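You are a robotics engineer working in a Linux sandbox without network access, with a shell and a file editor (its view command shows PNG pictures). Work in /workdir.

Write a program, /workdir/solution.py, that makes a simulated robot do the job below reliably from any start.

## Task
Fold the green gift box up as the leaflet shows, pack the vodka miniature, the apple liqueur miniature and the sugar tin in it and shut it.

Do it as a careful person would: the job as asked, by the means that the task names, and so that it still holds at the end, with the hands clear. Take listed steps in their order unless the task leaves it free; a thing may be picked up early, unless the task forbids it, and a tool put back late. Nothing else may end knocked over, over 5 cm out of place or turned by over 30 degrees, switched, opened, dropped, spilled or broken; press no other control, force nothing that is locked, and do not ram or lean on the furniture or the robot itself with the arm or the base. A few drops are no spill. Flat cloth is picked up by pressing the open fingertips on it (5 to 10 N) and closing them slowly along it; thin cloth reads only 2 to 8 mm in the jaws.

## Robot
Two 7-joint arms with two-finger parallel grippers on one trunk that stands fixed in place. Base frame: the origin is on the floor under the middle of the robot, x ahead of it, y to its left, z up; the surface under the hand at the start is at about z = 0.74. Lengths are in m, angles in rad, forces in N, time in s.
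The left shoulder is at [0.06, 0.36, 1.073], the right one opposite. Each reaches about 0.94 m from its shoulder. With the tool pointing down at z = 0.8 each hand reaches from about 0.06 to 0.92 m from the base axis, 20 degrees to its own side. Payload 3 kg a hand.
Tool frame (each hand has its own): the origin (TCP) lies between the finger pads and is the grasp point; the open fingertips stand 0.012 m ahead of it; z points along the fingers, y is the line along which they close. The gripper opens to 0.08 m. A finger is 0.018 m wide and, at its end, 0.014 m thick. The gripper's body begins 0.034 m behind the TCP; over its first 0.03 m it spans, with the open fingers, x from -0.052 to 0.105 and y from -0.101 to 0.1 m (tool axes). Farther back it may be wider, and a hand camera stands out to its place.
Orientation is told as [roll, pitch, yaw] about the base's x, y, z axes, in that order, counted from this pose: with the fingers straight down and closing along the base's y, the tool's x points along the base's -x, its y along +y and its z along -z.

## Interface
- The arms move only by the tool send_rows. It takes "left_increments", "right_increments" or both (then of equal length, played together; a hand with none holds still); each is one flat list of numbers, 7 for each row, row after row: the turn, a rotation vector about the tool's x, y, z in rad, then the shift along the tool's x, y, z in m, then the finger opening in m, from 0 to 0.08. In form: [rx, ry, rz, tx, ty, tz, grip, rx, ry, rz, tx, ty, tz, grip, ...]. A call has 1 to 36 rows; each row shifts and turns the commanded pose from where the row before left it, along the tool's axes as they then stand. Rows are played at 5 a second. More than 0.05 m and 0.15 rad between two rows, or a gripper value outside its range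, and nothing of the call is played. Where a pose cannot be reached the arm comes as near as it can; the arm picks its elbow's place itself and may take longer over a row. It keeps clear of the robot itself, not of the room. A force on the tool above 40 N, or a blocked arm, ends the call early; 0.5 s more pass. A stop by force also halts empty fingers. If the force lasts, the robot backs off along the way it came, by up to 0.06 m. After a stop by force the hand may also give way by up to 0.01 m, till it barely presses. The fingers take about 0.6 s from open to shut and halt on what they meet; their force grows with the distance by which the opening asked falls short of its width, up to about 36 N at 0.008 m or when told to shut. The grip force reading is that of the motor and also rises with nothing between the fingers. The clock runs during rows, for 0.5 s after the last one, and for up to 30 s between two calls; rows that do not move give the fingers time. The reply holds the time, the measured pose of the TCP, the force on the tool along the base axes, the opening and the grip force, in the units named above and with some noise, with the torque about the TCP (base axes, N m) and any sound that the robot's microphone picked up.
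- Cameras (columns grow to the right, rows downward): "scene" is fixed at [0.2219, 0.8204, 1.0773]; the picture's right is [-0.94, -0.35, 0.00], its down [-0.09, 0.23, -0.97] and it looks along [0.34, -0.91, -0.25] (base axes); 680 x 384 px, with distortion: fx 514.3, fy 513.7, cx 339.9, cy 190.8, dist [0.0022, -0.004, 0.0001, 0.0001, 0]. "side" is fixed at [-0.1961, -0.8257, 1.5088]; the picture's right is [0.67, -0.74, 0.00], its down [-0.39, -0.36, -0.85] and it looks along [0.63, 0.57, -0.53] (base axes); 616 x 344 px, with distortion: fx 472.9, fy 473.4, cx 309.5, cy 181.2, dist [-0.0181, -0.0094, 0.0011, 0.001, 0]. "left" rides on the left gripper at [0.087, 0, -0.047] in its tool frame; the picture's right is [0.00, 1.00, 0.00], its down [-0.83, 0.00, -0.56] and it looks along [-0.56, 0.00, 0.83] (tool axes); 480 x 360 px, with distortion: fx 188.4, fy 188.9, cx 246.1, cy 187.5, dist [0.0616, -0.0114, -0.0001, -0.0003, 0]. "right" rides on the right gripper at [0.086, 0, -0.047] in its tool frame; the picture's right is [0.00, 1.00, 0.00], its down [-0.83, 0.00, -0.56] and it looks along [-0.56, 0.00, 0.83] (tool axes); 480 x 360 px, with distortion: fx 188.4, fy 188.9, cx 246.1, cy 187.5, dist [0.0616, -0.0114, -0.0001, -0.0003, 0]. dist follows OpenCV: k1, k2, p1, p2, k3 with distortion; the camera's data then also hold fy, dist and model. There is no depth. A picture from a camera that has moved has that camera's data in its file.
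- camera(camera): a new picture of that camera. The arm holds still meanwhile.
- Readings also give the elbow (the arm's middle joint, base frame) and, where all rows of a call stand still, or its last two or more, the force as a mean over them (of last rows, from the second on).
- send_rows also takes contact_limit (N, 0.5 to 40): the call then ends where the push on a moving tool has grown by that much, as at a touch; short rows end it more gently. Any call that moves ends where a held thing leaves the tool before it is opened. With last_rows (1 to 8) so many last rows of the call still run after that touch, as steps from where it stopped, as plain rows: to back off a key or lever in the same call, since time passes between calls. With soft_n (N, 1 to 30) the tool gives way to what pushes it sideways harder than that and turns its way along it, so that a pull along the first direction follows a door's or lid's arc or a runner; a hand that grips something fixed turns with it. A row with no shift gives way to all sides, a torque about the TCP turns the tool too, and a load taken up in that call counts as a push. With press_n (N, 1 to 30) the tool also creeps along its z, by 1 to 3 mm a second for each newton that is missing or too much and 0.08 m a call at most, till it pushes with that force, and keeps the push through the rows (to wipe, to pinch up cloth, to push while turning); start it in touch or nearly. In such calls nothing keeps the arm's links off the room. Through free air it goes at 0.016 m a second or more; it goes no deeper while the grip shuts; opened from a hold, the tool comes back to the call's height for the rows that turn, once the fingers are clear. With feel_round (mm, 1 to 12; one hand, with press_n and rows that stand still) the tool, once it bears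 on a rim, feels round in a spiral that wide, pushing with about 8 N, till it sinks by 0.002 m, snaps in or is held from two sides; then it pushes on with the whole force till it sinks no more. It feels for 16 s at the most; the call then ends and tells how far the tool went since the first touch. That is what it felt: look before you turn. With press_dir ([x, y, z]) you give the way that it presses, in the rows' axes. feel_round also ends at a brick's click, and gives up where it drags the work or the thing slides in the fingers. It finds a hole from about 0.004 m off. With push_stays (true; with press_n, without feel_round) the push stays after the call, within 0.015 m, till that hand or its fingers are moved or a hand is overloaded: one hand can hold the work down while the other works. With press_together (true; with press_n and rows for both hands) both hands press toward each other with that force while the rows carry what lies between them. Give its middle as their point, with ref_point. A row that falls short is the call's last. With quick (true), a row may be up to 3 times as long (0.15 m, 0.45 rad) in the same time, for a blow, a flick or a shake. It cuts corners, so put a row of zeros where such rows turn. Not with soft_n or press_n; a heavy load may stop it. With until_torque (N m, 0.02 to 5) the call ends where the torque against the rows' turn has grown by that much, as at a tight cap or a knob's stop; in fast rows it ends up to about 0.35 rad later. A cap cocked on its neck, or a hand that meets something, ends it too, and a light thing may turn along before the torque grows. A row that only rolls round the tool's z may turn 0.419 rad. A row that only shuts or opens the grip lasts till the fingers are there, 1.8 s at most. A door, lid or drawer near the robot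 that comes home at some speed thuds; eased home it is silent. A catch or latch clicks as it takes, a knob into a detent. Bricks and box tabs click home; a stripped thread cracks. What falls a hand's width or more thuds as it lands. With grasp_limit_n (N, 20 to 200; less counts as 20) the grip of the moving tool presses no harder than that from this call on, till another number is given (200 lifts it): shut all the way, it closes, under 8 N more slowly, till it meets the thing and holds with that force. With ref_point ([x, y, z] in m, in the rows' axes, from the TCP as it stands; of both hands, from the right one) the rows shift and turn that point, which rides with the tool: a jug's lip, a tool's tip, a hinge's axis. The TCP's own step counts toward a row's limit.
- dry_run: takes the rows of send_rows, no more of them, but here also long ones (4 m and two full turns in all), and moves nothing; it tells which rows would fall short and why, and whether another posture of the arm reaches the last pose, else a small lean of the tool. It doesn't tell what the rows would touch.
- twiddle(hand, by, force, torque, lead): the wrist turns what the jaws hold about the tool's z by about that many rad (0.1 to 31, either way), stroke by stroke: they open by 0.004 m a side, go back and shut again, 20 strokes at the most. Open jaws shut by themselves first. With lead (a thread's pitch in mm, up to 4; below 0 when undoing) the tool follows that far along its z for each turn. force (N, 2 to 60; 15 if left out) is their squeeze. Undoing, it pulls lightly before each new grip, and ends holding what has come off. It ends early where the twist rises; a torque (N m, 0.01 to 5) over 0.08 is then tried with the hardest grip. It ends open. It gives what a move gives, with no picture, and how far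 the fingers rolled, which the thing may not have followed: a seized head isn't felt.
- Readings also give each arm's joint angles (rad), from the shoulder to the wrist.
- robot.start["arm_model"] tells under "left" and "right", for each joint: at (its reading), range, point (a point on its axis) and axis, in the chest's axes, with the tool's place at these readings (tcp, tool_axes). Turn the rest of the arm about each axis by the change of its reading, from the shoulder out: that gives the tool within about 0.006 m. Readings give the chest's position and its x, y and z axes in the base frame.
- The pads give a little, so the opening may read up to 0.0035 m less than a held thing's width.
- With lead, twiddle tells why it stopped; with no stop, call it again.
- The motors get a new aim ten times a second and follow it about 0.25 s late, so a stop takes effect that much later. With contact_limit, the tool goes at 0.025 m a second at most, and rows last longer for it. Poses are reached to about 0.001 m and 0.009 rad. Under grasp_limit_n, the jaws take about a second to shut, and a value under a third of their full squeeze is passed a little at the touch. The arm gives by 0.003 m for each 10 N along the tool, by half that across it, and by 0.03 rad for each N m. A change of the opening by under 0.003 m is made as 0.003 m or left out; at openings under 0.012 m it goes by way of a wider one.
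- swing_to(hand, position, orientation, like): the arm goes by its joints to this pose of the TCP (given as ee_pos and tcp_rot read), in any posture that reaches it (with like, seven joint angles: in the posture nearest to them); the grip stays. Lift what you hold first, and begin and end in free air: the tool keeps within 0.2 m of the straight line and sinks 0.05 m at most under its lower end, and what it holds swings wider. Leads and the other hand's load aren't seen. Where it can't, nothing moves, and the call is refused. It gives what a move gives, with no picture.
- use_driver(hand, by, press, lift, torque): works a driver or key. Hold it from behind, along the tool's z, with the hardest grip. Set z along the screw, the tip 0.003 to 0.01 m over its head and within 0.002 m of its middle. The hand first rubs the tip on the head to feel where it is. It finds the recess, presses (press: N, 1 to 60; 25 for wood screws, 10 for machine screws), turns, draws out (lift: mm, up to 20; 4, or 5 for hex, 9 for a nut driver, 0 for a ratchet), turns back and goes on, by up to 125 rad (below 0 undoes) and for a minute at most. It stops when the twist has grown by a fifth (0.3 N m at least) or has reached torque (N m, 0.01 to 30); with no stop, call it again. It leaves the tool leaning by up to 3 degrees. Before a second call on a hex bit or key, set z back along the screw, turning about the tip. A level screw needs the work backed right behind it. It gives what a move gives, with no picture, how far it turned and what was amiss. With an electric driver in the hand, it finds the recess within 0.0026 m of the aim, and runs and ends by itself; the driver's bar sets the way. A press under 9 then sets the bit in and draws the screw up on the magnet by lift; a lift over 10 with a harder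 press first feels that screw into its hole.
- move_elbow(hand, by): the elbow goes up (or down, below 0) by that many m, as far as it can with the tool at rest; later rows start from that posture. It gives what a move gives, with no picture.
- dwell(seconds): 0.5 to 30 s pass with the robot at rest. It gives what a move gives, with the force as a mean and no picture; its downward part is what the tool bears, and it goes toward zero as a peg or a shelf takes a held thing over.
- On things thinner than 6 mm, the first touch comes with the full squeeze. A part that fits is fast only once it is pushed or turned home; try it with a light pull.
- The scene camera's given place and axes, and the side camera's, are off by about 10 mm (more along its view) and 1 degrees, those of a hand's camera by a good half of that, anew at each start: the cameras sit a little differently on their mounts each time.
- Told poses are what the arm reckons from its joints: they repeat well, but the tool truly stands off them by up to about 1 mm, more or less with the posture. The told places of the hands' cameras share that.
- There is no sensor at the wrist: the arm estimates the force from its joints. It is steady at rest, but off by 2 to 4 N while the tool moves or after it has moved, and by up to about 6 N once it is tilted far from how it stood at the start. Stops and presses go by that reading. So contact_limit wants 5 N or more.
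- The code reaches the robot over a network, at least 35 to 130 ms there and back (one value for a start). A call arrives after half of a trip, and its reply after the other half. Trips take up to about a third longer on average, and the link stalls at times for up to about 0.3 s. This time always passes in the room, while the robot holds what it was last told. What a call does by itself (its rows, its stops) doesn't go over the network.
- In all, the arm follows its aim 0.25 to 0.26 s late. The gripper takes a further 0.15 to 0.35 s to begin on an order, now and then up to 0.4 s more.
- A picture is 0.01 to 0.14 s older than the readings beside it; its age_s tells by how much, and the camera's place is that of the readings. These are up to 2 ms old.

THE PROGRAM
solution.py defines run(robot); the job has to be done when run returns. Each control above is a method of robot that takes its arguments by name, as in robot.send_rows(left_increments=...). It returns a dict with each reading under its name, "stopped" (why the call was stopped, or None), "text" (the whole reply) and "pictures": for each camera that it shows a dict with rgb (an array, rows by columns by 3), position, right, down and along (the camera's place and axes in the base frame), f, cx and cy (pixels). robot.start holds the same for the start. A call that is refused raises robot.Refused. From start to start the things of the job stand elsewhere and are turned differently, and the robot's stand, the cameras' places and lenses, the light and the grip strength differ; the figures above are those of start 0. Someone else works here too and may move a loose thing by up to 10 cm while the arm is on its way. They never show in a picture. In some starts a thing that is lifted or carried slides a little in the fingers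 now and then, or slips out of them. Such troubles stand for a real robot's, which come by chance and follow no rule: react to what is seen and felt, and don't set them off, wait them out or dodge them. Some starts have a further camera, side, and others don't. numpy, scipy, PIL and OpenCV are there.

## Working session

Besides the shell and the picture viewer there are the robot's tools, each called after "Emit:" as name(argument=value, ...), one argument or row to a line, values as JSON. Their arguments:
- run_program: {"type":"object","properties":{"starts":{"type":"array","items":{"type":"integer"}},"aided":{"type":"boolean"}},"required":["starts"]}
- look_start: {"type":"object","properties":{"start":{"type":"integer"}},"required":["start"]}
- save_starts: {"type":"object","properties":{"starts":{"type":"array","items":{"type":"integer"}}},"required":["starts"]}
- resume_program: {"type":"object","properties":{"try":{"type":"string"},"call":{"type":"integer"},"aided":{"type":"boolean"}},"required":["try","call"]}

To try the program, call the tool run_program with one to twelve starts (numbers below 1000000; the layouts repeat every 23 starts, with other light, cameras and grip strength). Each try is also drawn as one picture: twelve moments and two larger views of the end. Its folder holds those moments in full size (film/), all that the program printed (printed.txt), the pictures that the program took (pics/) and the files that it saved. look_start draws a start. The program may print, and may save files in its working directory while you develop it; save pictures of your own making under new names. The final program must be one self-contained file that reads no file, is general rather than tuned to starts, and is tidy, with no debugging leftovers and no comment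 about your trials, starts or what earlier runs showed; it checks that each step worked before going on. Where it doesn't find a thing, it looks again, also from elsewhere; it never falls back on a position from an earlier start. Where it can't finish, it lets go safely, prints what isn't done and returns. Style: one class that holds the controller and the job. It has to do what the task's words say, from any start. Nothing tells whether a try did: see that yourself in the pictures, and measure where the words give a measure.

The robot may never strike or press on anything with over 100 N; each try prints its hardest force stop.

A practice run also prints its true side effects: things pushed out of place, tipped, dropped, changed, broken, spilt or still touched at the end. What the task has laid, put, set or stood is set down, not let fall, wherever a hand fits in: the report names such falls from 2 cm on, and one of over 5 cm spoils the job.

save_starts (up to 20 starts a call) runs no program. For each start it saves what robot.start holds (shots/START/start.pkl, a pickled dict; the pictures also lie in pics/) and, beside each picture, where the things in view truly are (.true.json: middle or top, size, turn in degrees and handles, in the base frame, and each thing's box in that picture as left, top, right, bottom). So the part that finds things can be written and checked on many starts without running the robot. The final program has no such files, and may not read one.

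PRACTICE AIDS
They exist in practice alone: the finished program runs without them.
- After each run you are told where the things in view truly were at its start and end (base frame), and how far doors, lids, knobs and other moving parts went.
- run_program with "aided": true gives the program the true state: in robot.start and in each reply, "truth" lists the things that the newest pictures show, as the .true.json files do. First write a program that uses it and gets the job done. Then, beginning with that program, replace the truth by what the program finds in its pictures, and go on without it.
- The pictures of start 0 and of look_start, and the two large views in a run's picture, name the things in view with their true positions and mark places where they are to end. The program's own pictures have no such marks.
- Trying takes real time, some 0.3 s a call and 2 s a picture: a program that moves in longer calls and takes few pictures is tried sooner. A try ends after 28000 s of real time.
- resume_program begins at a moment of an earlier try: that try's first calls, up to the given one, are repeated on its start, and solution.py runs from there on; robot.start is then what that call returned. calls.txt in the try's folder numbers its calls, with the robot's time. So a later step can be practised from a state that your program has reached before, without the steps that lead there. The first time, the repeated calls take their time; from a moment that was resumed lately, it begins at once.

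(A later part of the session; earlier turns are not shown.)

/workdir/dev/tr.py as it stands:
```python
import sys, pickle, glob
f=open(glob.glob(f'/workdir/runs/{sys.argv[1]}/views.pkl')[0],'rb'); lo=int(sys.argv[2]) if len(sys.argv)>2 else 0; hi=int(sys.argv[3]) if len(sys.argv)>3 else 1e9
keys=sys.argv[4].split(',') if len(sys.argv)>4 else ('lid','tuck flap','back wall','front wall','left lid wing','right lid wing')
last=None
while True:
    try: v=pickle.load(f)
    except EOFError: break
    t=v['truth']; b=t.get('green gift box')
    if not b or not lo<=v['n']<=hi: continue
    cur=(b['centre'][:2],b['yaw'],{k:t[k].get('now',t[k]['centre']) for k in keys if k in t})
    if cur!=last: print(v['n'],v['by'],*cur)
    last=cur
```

Emit:
run_program(
  starts=[310,299,301,316],
  aided=true,
)

```text
start 310: the program ran to its end; ended at 572 s after 258 calls; force stops 0; side effects: none; picture: runs/090_start310/film.png
truly, at the start (base frame, m): green gift box middle [0.403, 0.173, 0.741], turned -111.0 degrees; vodka miniature middle [0.317, -0.129, 0.75], turned -10.0 degrees; green gift box inside top [0.406, 0.172, 0.743], turned -111.0 degrees; apple liqueur miniature middle [0.438, -0.104, 0.75], turned -62.0 degrees; sugar tin middle [0.524, 0.457, 0.749], turned 175.0 degrees; green gift box right back ear middle [0.442, 0.021, 0.741], turned to 0.0 degrees (shut 90.0, open 0.0); green gift box right inner wall middle [0.329, -0.017, 0.741], turned to 0.0 degrees (shut 90.0, open 0.0); green gift box right wall top middle [0.341, 0.015, 0.741], turned to 0.0 degrees (shut 90.0, open 0.0); green gift box right outer wall middle [0.354, 0.048, 0.741], turned to 0.0 degrees (shut 90.0, open 0.0); green gift box left inner wall middle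 [0.476, 0.364, 0.741], turned to 0.0 degrees (shut 90.0, open 0.0); green gift box left wall top middle [0.464, 0.332, 0.741], turned to 0.0 degrees (shut 90.0, open 0.0); green gift box right lid wing middle [0.534, -0.001, 0.741], turned to 0.0 degrees (shut 90.0, open 0.0); green gift box left outer wall middle [0.451, 0.299, 0.741], turned to 0.0 degrees (shut 90.0, open 0.0); green gift box left back ear middle [0.534, 0.259, 0.741], turned to 0.0 degrees (shut 90.0, open 0.0); green gift box right front ear middle [0.271, 0.088, 0.741], turned to -0.0 degrees (shut 90.0, open 0.0); green gift box left front ear middle [0.363, 0.325, 0.741], turned to -0.0 degrees (shut 90.0, open 0.0)
truly, at the end (base frame, m): green gift box middle [0.398, 0.195, 0.741], turned -92.0 degrees; vodka miniature middle [0.317, -0.129, 0.75], turned -10.0 degrees; green gift box inside top [0.402, 0.195, 0.743], turned -92.0 degrees; apple liqueur miniature middle [0.484, -0.138, 0.75], turned -62.0 degrees; sugar tin middle [0.524, 0.457, 0.749], turned 175.0 degrees; green gift box left lid wing middle [0.462, 0.308, 0.865], turned to 0.9 degrees (shut 90.0, open 0.0); green gift box left wall top middle [0.402, 0.296, 0.805], turned to 88.5 degrees (shut 90.0, open 0.0); green gift box left outer wall middle [0.402, 0.299, 0.773], turned to 89.6 degrees (shut 90.0, open 0.0); green gift box left inner wall middle [0.402, 0.292, 0.774], turned to 90.8 degrees (shut 90.0, open 0.0); green gift box left back ear middle [0.436, 0.294, 0.772], turned to 89.5 degrees (shut 90.0, open 0.0); green gift box left front ear middle [0.368, 0.297, 0.772], turned to 89.5 degrees (shut 90.0, open 0.0); green gift box right lid wing middle [0.453, 0.078, 0.865], turned to 0.0 degrees (shut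 90.0, open 0.0); green gift box right wall top middle [0.394, 0.095, 0.805], turned to 88.2 degrees (shut 90.0, open 0.0); green gift box lid middle [0.458, 0.193, 0.864], turned to 2.8 degrees (shut 90.0, open 0.0); green gift box right outer wall middle [0.394, 0.092, 0.773], turned to 89.6 degrees (shut 90.0, open 0.0); green gift box tuck flap middle [0.454, 0.193, 0.952], turned to 0.0 degrees (shut 90.0, open 0.0)
truly, parts that move: green gift box right back ear turns from 90 (shut) to 0 (open) degrees: 0 at the start, 0 to 146.8 on the way, 89.5 at the end; green gift box right inner wall turns from 90 (shut) to 0 (open) degrees: 0 at the start, 0 to 119.9 on the way, 91.1 at the end; green gift box right wall top turns from 90 (shut) to 0 (open) degrees: 0 at the start, 0 to 99.4 on the way, 88.2 at the end; green gift box right outer wall turns from 90 (shut) to 0 (open) degrees: 0 at the start, 0 to 90.4 on the way, 89.6 at the end; green gift box left inner wall turns from 90 (shut) to 0 (open) degrees: 0 at the start, 0 to 119.7 on the way, 90.8 at the end; green gift box left wall top turns from 90 (shut) to 0 (open) degrees: 0 at the start, 0 to 99.4 on the way, 88.5 at the end; green gift box right lid wing turns from 90 (shut) to 0 (open) degrees: 0 at the start, 0 to 0 on the way, 0 at the end; green gift box left outer wall turns from 90 (shut) to 0 (open) degrees: 0 at the start, 0 to 90.4 on the way, 89.6 at the end
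ended at step 7, call 258, t=571.9

start 299: the program ran to its end; ended at 648 s after 309 calls; force stops 0; side effects: none; picture: runs/090_start299/film.png
truly, at the start (base frame, m): green gift box middle [0.609, 0.087, 0.741], turned 177.0 degrees; vodka miniature middle [0.418, -0.301, 0.75], turned 7.0 degrees; green gift box inside top [0.609, 0.083, 0.743], turned 177.0 degrees; apple liqueur miniature middle [0.411, -0.168, 0.75], turned 66.0 degrees; sugar tin middle [0.715, 0.314, 0.749], turned -162.0 degrees; green gift box tuck flap middle [0.597, -0.185, 0.741], turned to -0.0 degrees (shut 90.0, open 0.0); green gift box lid middle [0.6, -0.098, 0.741], turned to -0.0 degrees (shut 90.0, open 0.0); green gift box right lid wing middle [0.485, -0.093, 0.741], turned to 0.0 degrees (shut 90.0, open 0.0); green gift box back wall middle [0.605, -0.006, 0.741], turned to -0.0 degrees (shut 90.0, open 0.0); green gift box left lid wing middle [0.716, -0.104, 0.741], turned to 0.0 degrees (shut 90.0, open 0.0); green gift box right back ear middle [0.477, 0.001, 0.741], turned to 0.0 degrees (shut 90.0, open 0.0); green gift box front wall middle [0.613, 0.179, 0.741], turned to 0.0 degrees (shut 90.0, open 0.0); green gift box right front ear middle [0.486, 0.184, 0.741], turned to -0.0 degrees (shut 90.0, open 0.0); green gift box left back ear middle [0.732, -0.011, 0.741], turned to 0.0 degrees (shut 90.0, open 0.0); green gift box left front ear middle [0.74, 0.173, 0.741], turned to -0.0 degrees (shut 90.0, open 0.0); green gift box right outer wall middle [0.474, 0.093, 0.741], turned to 0.0 degrees (shut 90.0, open 0.0)
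truly, at the end (base frame, m): green gift box middle [0.529, 0.112, 0.741], turned -91.0 degrees; vodka miniature middle [0.418, -0.301, 0.75], turned 7.0 degrees; green gift box inside top [0.533, 0.112, 0.743], turned -91.0 degrees; apple liqueur miniature middle [0.411, -0.168, 0.75], turned 66.0 degrees; sugar tin middle [0.731, 0.395, 0.749], turned -162.0 degrees; green gift box left lid wing middle [0.592, 0.227, 0.865], turned to 1.3 degrees (shut 90.0, open 0.0); green gift box left wall top middle [0.531, 0.213, 0.805], turned to 88.7 degrees (shut 90.0, open 0.0); green gift box left outer wall middle [0.531, 0.216, 0.773], turned to 89.6 degrees (shut 90.0, open 0.0); green gift box left inner wall middle [0.531, 0.209, 0.774], turned to 90.7 degrees (shut 90.0, open 0.0); green gift box left front ear middle [0.497, 0.213, 0.772], turned to 89.5 degrees (shut 90.0, open 0.0); green gift box left back ear middle [0.565, 0.212, 0.772], turned to 89.5 degrees (shut 90.0, open 0.0); green gift box right lid wing middle [0.59, -0.004, 0.865], turned to 0.2 degrees (shut 90.0, open 0.0); green gift box right wall top middle [0.528, 0.012, 0.805], turned to 88.1 degrees (shut 90.0, open 0.0); green gift box lid middle [0.591, 0.112, 0.864], turned to 1.1 degrees (shut 90.0, open 0.0); green gift box right outer wall middle [0.528, 0.009, 0.773], turned to 89.6 degrees (shut 90.0, open 0.0); green gift box right inner wall middle [0.528, 0.016, 0.774], turned to 91.3 degrees (shut 90.0, open 0.0)
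truly, parts that move: green gift box tuck flap turns from 90 (shut) to 0 (open) degrees: -0 at the start, -0 to -0 on the way, 0 at the end; green gift box lid turns from 90 (shut) to 0 (open) degrees: -0 at the start, -0 to 8.5 on the way, 1.1 at the end; green gift box right lid wing turns from 90 (shut) to 0 (open) degrees: 0 at the start, 0 to 0.2 on the way, 0.2 at the end; green gift box back wall turns from 90 (shut) to 0 (open) degrees: -0 at the start, -0 to 93.1 on the way, 86.6 at the end; green gift box left lid wing turns from 90 (shut) to 0 (open) degrees: 0 at the start, 0 to 8.1 on the way, 1.3 at the end; green gift box right back ear turns from 90 (shut) to 0 (open) degrees: 0 at the start, 0 to 147.2 on the way, 89.5 at the end; green gift box front wall turns from 90 (shut) to 0 (open) degrees: 0 at the start, 0 to 148.4 on the way, 90.2 at the end; green gift box right front ear turns from 90 (shut) to 0 (open) degrees: -0 at the start, -28.2 to 145.3 on the way, 89.5 at the end
ended at step 7, call 309, t=647.6

start 301: the program ran to its end; ended at 570 s after 262 calls; force stops 0; side effects: none; picture: runs/090_start301/film.png
truly, at the start (base frame, m): green gift box middle [0.47, 0.023, 0.741], turned -105.0 degrees; vodka miniature middle [0.373, -0.278, 0.75], turned 15.0 degrees; green gift box inside top [0.474, 0.022, 0.743], turned -105.0 degrees; apple liqueur miniature middle [0.631, -0.281, 0.75], turned -87.0 degrees; sugar tin middle [0.729, 0.198, 0.749], turned 7.0 degrees; green gift box left back ear middle [0.592, 0.122, 0.741], turned to 0.0 degrees (shut 90.0, open 0.0); green gift box left outer wall middle [0.505, 0.154, 0.741], turned to 0.0 degrees (shut 90.0, open 0.0); green gift box left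 wall top middle [0.514, 0.187, 0.741], turned to 0.0 degrees (shut 90.0, open 0.0); green gift box left inner wall middle [0.523, 0.22, 0.741], turned to 0.0 degrees (shut 90.0, open 0.0); green gift box left lid wing middle [0.679, 0.086, 0.741], turned to 0.0 degrees (shut 90.0, open 0.0); green gift box back wall middle [0.56, -0.001, 0.741], turned to -0.0 degrees (shut 90.0, open 0.0); green gift box left front ear middle [0.415, 0.17, 0.741], turned to -0.0 degrees (shut 90.0, open 0.0); green gift box lid middle [0.648, -0.025, 0.741], turned to -0.0 degrees (shut 90.0, open 0.0); green gift box front wall middle [0.38, 0.048, 0.741], turned to 0.0 degrees (shut 90.0, open 0.0); green gift box tuck flap middle [0.732, -0.048, 0.741], turned to -0.0 degrees (shut 90.0, open 0.0); green gift box right back ear middle [0.525, -0.124, 0.741], turned to 0.0 degrees (shut 90.0, open 0.0)
truly, at the end (base frame, m): green gift box middle [0.48, -0.003, 0.741], turned -83.0 degrees; vodka miniature middle [0.373, -0.278, 0.75], turned 15.0 degrees; green gift box inside top [0.484, -0.002, 0.743], turned -83.0 degrees; apple liqueur miniature middle [0.631, -0.281, 0.75], turned -87.0 degrees; sugar tin middle [0.729, 0.198, 0.749], turned 7.0 degrees; green gift box left lid wing middle [0.524, 0.119, 0.865], turned to 1.3 degrees (shut 90.0, open 0.0); green gift box left wall top middle [0.468, 0.097, 0.805], turned to 89.3 degrees (shut 90.0, open 0.0); green gift box left outer wall middle [0.467, 0.1, 0.773], turned to 89.6 degrees (shut 90.0, open 0.0); green gift box left inner wall middle [0.468, 0.093, 0.774], turned to 90.0 degrees (shut 90.0, open 0.0); green gift box left front ear middle [0.434, 0.092, 0.772], turned to 89.5 degrees (shut 90.0, open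 0.0); green gift box left back ear middle [0.502, 0.101, 0.772], turned to 89.5 degrees (shut 90.0, open 0.0); green gift box right lid wing middle [0.552, -0.11, 0.865], turned to 0.0 degrees (shut 90.0, open 0.0); green gift box right wall top middle [0.492, -0.102, 0.805], turned to 89.0 degrees (shut 90.0, open 0.0); green gift box lid middle [0.538, 0.004, 0.864], turned to 3.9 degrees (shut 90.0, open 0.0); green gift box right outer wall middle [0.492, -0.106, 0.773], turned to 89.6 degrees (shut 90.0, open 0.0); green gift box tuck flap middle [0.533, 0.004, 0.952], turned to 0.0 degrees (shut 90.0, open 0.0)
truly, parts that move: green gift box left back ear turns from 90 (shut) to 0 (open) degrees: 0 at the start, 0 to 145.5 on the way, 89.5 at the end; green gift box left outer wall turns from 90 (shut) to 0 (open) degrees: 0 at the start, 0 to 90.4 on the way, 89.6 at the end; green gift box left wall top turns from 90 (shut) to 0 (open) degrees: 0 at the start, 0 to 99 on the way, 89.3 at the end; green gift box left inner wall turns from 90 (shut) to 0 (open) degrees: 0 at the start, 0 to 111.4 on the way, 90 at the end; green gift box left lid wing turns from 90 (shut) to 0 (open) degrees: 0 at the start, 0 to 8.2 on the way, 1.3 at the end; green gift box back wall turns from 90 (shut) to 0 (open) degrees: -0 at the start, -0 to 90.7 on the way, 86.7 at the end; green gift box left front ear turns from 90 (shut) to 0 (open) degrees: -0 at the start, -32.9 to 146.2 on the way, 89.5 at the end; green gift box lid turns from 90 (shut) to 0 (open) degrees: -0 at the start, -0 to 8.6 on the way, 3.9 at the end
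ended at step 7, call 262, t=570.0

start 316: the program ran to its end; ended at 589 s after 260 calls; force stops 0; side effects: none; picture: runs/090_start316/film.png
truly, at the start (base frame, m): green gift box middle [0.382, 0.106, 0.741], turned -65.0 degrees; vodka miniature middle [0.371, -0.211, 0.75], turned -124.0 degrees; green gift box inside top [0.386, 0.107, 0.743], turned -65.0 degrees; apple liqueur miniature middle [0.575, -0.121, 0.75], turned -34.0 degrees; sugar tin middle [0.7, 0.385, 0.749], turned 151.0 degrees; green gift box left lid wing middle [0.5, 0.289, 0.741], turned to 0.0 degrees (shut 90.0, open 0.0); green gift box lid middle [0.549, 0.185, 0.741], turned to -0.0 degrees (shut 90.0, open 0.0); green gift box left back ear middle [0.41, 0.26, 0.741], turned to 0.0 degrees (shut 90.0, open 0.0); green gift box tuck flap middle [0.628, 0.222, 0.741], turned to -0.0 degrees (shut 90.0, open 0.0); green gift box back wall middle [0.466, 0.146, 0.741], turned to -0.0 degrees (shut 90.0, open 0.0); green gift box left outer wall middle [0.324, 0.228, 0.741], turned to 0.0 degrees (shut 90.0, open 0.0); green gift box left wall top middle [0.309, 0.259, 0.741], turned to 0.0 degrees (shut 90.0, open 0.0); green gift box right lid wing middle [0.599, 0.081, 0.741], turned to 0.0 degrees (shut 90.0, open 0.0); green gift box left inner wall middle [0.295, 0.29, 0.741], turned to 0.0 degrees (shut 90.0, open 0.0); green gift box right back ear middle [0.52, 0.03, 0.741], turned to 0.0 degrees (shut 90.0, open 0.0); green gift box left front ear middle [0.245, 0.182, 0.741], turned to -0.0 degrees (shut 90.0, open 0.0)
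truly, at the end (base frame, m): green gift box middle [0.418, 0.12, 0.741], turned -88.0 degrees; vodka miniature middle [0.371, -0.211, 0.75], turned -124.0 degrees; green gift box inside top [0.422, 0.12, 0.743], turned -88.0 degrees; apple liqueur miniature middle [0.575, -0.121, 0.75], turned -34.0 degrees; sugar tin middle [0.7, 0.385, 0.749], turned 151.0 degrees; green gift box left lid wing middle [0.475, 0.237, 0.865], turned to 1.2 degrees (shut 90.0, open 0.0); green gift box left wall top middle [0.415, 0.22, 0.804], turned to 91.3 degrees (shut 90.0, open 0.0); green gift box left outer wall middle [0.415, 0.223, 0.773], turned to 89.6 degrees (shut 90.0, open 0.0); green gift box left inner wall middle [0.415, 0.216, 0.773], turned to 88.0 degrees (shut 90.0, open 0.0); green gift box left front ear middle [0.381, 0.219, 0.772], turned to 89.5 degrees (shut 90.0, open 0.0); green gift box left back ear middle [0.45, 0.221, 0.772], turned to 89.5 degrees (shut 90.0, open 0.0); green gift box right lid wing middle [0.482, 0.006, 0.865], turned to 0.0 degrees (shut 90.0, open 0.0); green gift box right wall top middle [0.421, 0.02, 0.805], turned to 88.4 degrees (shut 90.0, open 0.0); green gift box lid middle [0.478, 0.122, 0.864], turned to 2.6 degrees (shut 90.0, open 0.0); green gift box right outer wall middle [0.421, 0.016, 0.773], turned to 89.6 degrees (shut 90.0, open 0.0); green gift box tuck flap middle [0.475, 0.122, 0.952], turned to 0.0 degrees (shut 90.0, open 0.0)
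truly, parts that move: green gift box left lid wing turns from 90 (shut) to 0 (open) degrees: 0 at the start, 0 to 8 on the way, 1.2 at the end; green gift box lid turns from 90 (shut) to 0 (open) degrees: -0 at the start, -0 to 9.2 on the way, 2.6 at the end; green gift box left back ear turns from 90 (shut) to 0 (open) degrees: 0 at the start, 0 to 146.4 on the way, 89.5 at the end; green gift box tuck flap turns from 90 (shut) to 0 (open) degrees: -0 at the start, -0 to -0 on the way, 0 at the end; green gift box back wall turns from 90 (shut) to 0 (open) degrees: -0 at the start, -0 to 93.2 on the way, 87.2 at the end; green gift box left outer wall turns from 90 (shut) to 0 (open) degrees: 0 at the start, 0 to 90.4 on the way, 89.6 at the end; green gift box left wall top turns from 90 (shut) to 0 (open) degrees: 0 at the start, 0 to 99.1 on the way, 91.3 at the end; green gift box right lid wing turns from 90 (shut) to 0 (open) degrees: 0 at the start, 0 to 0 on the way, 0 at the end
ended at step 7, call 260, t=589.3
```

```bash
cd /workdir; for s in 301 316 299; do echo $s; grep -E "LOOK" runs/090_start$s/log.txt | grep -E "fold_back/watch|crease|hold_back|start_side|raise_back/watch" | tail -n +3 | sed 's/ r[ti]=[^ ]*//g; s/LOOK //' | cut -c1-130; grep -E "fold_back l|take_wing/pinch" runs/090_start$s/log.txt | cut -c1-120; done; grep -h "lid=" runs/074_start10[024]/log.txt | head -3 | cut -c1-150; python3 dev/tr.py 074_start107 200 260 | tail -2
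```

```text
301
#103 fold_back/watch/look 0.80 0.6s d=[-0.4  0.2  0.3]
#111 raise_back/watch/look 0.77 1.3s d=[-0.5  0.4  0.3] lfe=-15.3-0.2 lbe=0.1-2.2
#125 fold_ears/crease/look 0.80 0.5s d=[-0.5  0.9  0.4] lfe=85.8+1.0
#131 fold_ears/crease/look 0.82 0.8s d=[-0.6  0.9  0.4] B=41.3+2.3
#141 raise_back/watch/look 0.78 1.5s d=[-0.6  0.7  0.4] rfe=-15.3-0.5 rbe=0.0-1.6
#155 fold_ears/crease/look 0.73 0.5s d=[-0.4  0.8  0.3] B=41.3+2.6 lbe=85.2-2.7 rfe=85.3-0.2
#161 fold_ears/crease/look 0.72 0.8s d=[-0.3  1.   0.4] B=41.4+2.5
#169 fold_ears/start_side/look 0.74 0.9s d=[-0.3  1.1  0.3] B=41.0+2.5 ro=27.1-0.7
#179 raise_back/watch/look 0.79 1.9s d=[-0.   1.   0.5] ro=27.1-1.1
#197 roll_right_side/hold_back/look 0.73 0.5s d=[ 0.1 -0.   0.1] B=86.6+2.4
#242 roll_left_side/start_side/look 0.89 0.9s d=[-0.4  1.8  0.6] B=86.7+2.6 lt=4.2-0.0
#86 fold_back/take_wing/pinch l [-121.  164.  116.] w=2.8 F=[ 0 -2  2] r [ 25. -62.  51.] w=2.8 F=[-1 -1 -2] 
#87 raise_back/fold_back l [-122.   41.  134.] w=2.8 F=[-1  3  2] r [ 26. -63.  51.] w=2.8 F=[ 2 -4  0] 
#89 raise_back/fold_back l [-122.  140.  110.] w=2.8 F=[0 0 0] r [ 25. -62.  51.] w=2.8 F=[-1 -2 -1] 
#91 raise_back/fold_back l [-181.  134.  123.] w=49.6 F=[ 1 -2  3] r [ 25. -62.  51.] w=2.8 F=[-1 -2 -1] 
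316
#103 fold_back/watch/look 0.75 0.6s d=[-0.5 -0.1 -0. ]
#111 raise_back/watch/look 0.73 1.4s d=[-0.5 -0.1 -0. ] lfe=-14.0-0.3 lbe=0.2-1.3
#125 fold_ears/crease/look 0.77 0.5s d=[-0.6 -0.3 -0. ] lfe=84.7+0.2
#131 fold_ears/crease/look 0.79 0.9s d=[-0.1 -0.5 -0. ] B=41.6+1.5
#141 raise_back/watch/look 0.75 1.4s d=[-0.1 -0.4 -0.1] rfe=-14.0-0.0 rbe=0.0-1.3
#155 fold_ears/crease/look 0.78 0.4s d=[-0.2 -0.5 -0.1] rfe=85.9-0.6
#161 fold_ears/crease/look 0.83 0.9s d=[-0.1 -0.3 -0.1] B=42.4+1.2 lfe=84.6-2.5
#169 fold_ears/start_side/look 0.79 0.9s d=[-0.3 -0.6  0. ] lfe=84.6-2.6 ro=27.1-0.9
#179 raise_back/watch/look 0.78 1.7s d=[ 0.4 -0.9  0. ] ro=27.1-0.3
#197 roll_right_side/hold_back/look 0.69 0.4s d=[-0.3 -0.9 -0.1] B=87.5+1.0
#242 roll_left_side/start_side/look 0.76 0.8s d=[0.1 0.4 0.2] lt=6.3+1.2
#86 fold_back/take_wing/pinch l [-121.  164.  115.] w=2.7 F=[-1 -2 -1] r [ 25. -62.  52.] w=2.7 F=[-1  3  1] 
#87 raise_back/fold_back l [-122.   40.  134.] w=2.7 F=[-4  1  1] r [ 26. -63.  52.] w=2.7 F=[2 0 1] 
#89 raise_back/fold_back l [-121.  140.  110.] w=2.7 F=[-3 -1  0] r [ 25. -62.  52.] w=2.7 F=[1 2 2] 
#91 raise_back/fold_back l [-181.  134.  123.] w=50.3 F=[-3 -1  0] r [ 25. -62.  52.] w=2.7 F=[0 3 2] 
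299
#152 fold_back/watch/look 0.84 0.5s d=[0.4 0.3 0. ]
#160 raise_back/watch/look 0.82 1.4s d=[0.1 0.2 0. ] lfe=-12.8-0.3 lbe=0.1-0.9
#174 fold_ears/crease/look 0.85 0.5s d=[ 0.8 -0.6  0.2] lfe=85.2-0.2
#180 fold_ears/crease/look 0.86 0.8s d=[ 0.9 -0.4  0.1] B=41.8+1.0
#190 raise_back/watch/look 0.80 1.3s d=[ 0.8 -0.4  0.1] rfe=-12.8-0.1 rbe=0.0-0.8
#204 fold_ears/crease/look 0.82 0.4s d=[ 0.7  0.1 -0.1] rfe=85.6+0.7
#210 fold_ears/crease/look 0.85 0.9s d=[ 0.6  0.2 -0.1] B=42.8+0.8
#218 fold_ears/start_side/look 0.82 0.8s d=[ 0.8 -0.1  0. ] ro=27.4-0.0
#228 raise_back/watch/look 0.83 1.7s d=[ 0.8  0.1 -0. ] ro=27.4-0.3
#246 roll_right_side/hold_back/look 0.76 0.5s d=[ 1.  -0.2 -0.2] B=88.0+0.8
#291 roll_left_side/start_side/look 0.85 0.9s d=[1.3 1.5 0.2] lt=5.4-0.2
#135 fold_back/take_wing/pinch l [-121.  164.  116.] w=2.9 F=[-1 -1  1] r [ 25. -62.  52.] w=2.9 F=[ 2 -1 -1] 
#136 raise_back/fold_back l [-122.   40.  134.] w=2.9 F=[-1  3  2] r [ 26. -63.  51.] w=2.9 F=[ 4 -3  0] 
#138 raise_back/fold_back l [-121.  140.  110.] w=2.9 F=[ 0 -3  1] r [ 25. -62.  51.] w=2.9 F=[2 0 0] 
#140 raise_back/fold_back l [-181.  134.  123.] w=50.4 F=[1 0 2] r [ 25. -62.  51.] w=2.9 F=[2 0 0] 
#300 LOOK fold_wing/watch/look 0.89 0.8s d=[ 0.7 -0.5 -0.1] lid=0.0-0.9 rt=85.4-3.4 rw=0.0+0.1
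#326 LOOK fold_wing/watch/look 0.77 0.9s d=[ 0.5 -0.8 -0.2] lid=-0.8-1.5 lw=0.3-0.2 rt=85.4-3.4 rw=89.7-4.6
#352 LOOK shut_lid/watch/look 0.89 0.9s d=[-0.6 -0.4 -0.2] tuck=0.1-0.1 lid=-0.9-1.8 lw=89.8-5.3 rt=85.4-3.4
217 pack/seek/overview [0.482, 0.108] -89.0 {'lid': -0.0, 'tuck flap': 0.0, 'back wall': 89.2, 'front wall': 90.2, 'left lid wing': 0.2, 'right lid wing': 0.1}
```

View /workdir/runs/090_start301/film.png

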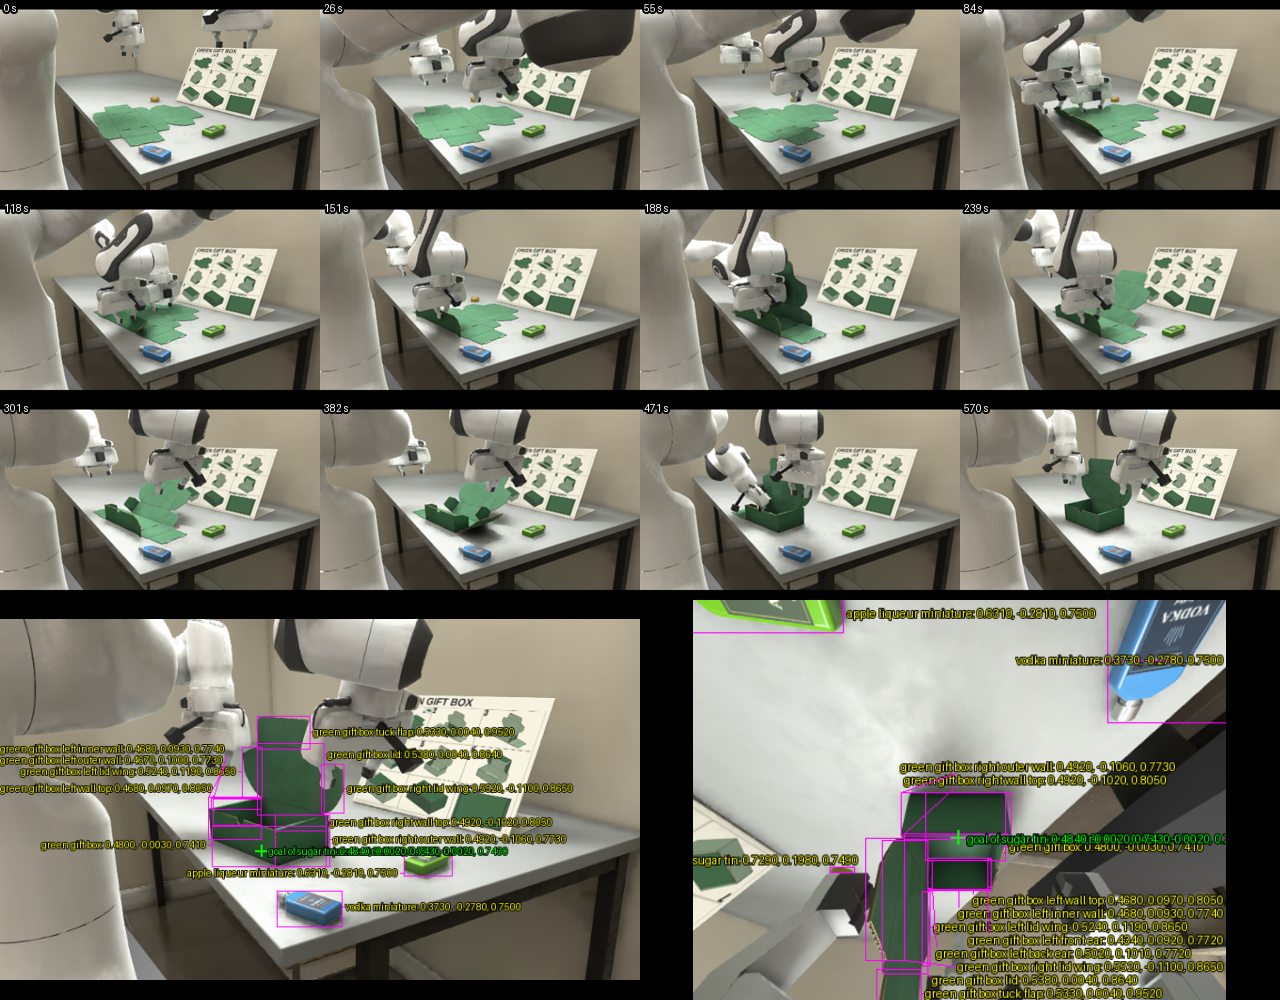

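```bash
cd /workdir && ls && cat st.sh && wc -l dev/main.py dev/vis.py
```

```text
__pycache__
at.sh
dev
exp.sh
mk.sh
pics
runs
shots
solution.py
st.sh
start0
v
#!/bin/bash
# usage: [UNTIL=n] [TRUST=1] [FAILS=n] ./st.sh [run step_done]   (practice build);  ./st.sh final  (clean build)
cd /workdir
if [ "$1" = final ]; then cat dev/vis.py dev/main.py > solution.py; exit; fi
python3 - "$@" <<'PY'
import sys, glob, base64, pickle, os
res = 'None'
if len(sys.argv) > 2:
    f = glob.glob(f'runs/{sys.argv[1]}/**/after_{sys.argv[2]}.pkl', recursive=True)[0]
    raw = open(f, 'rb').read(); res = repr(base64.b64encode(raw).decode()); print('resume', f.split('/')[1], 'call', pickle.loads(raw)['n'])
src = open('dev/vis.py').read() + open('dev/main.py').read().split('\n\ndef run(robot):')[0]
g = os.environ.get
open('solution.py', 'w').write(src + open('dev/wrap.py').read() + f"\nRESUME = {res}\nUNTIL = {g('UNTIL')}\nTRUST = {g('TRUST', 0)}\nFAILS = {g('FAILS', 99)}\n")
PY
  892 dev/main.py
  630 dev/vis.py
 1522 total
```

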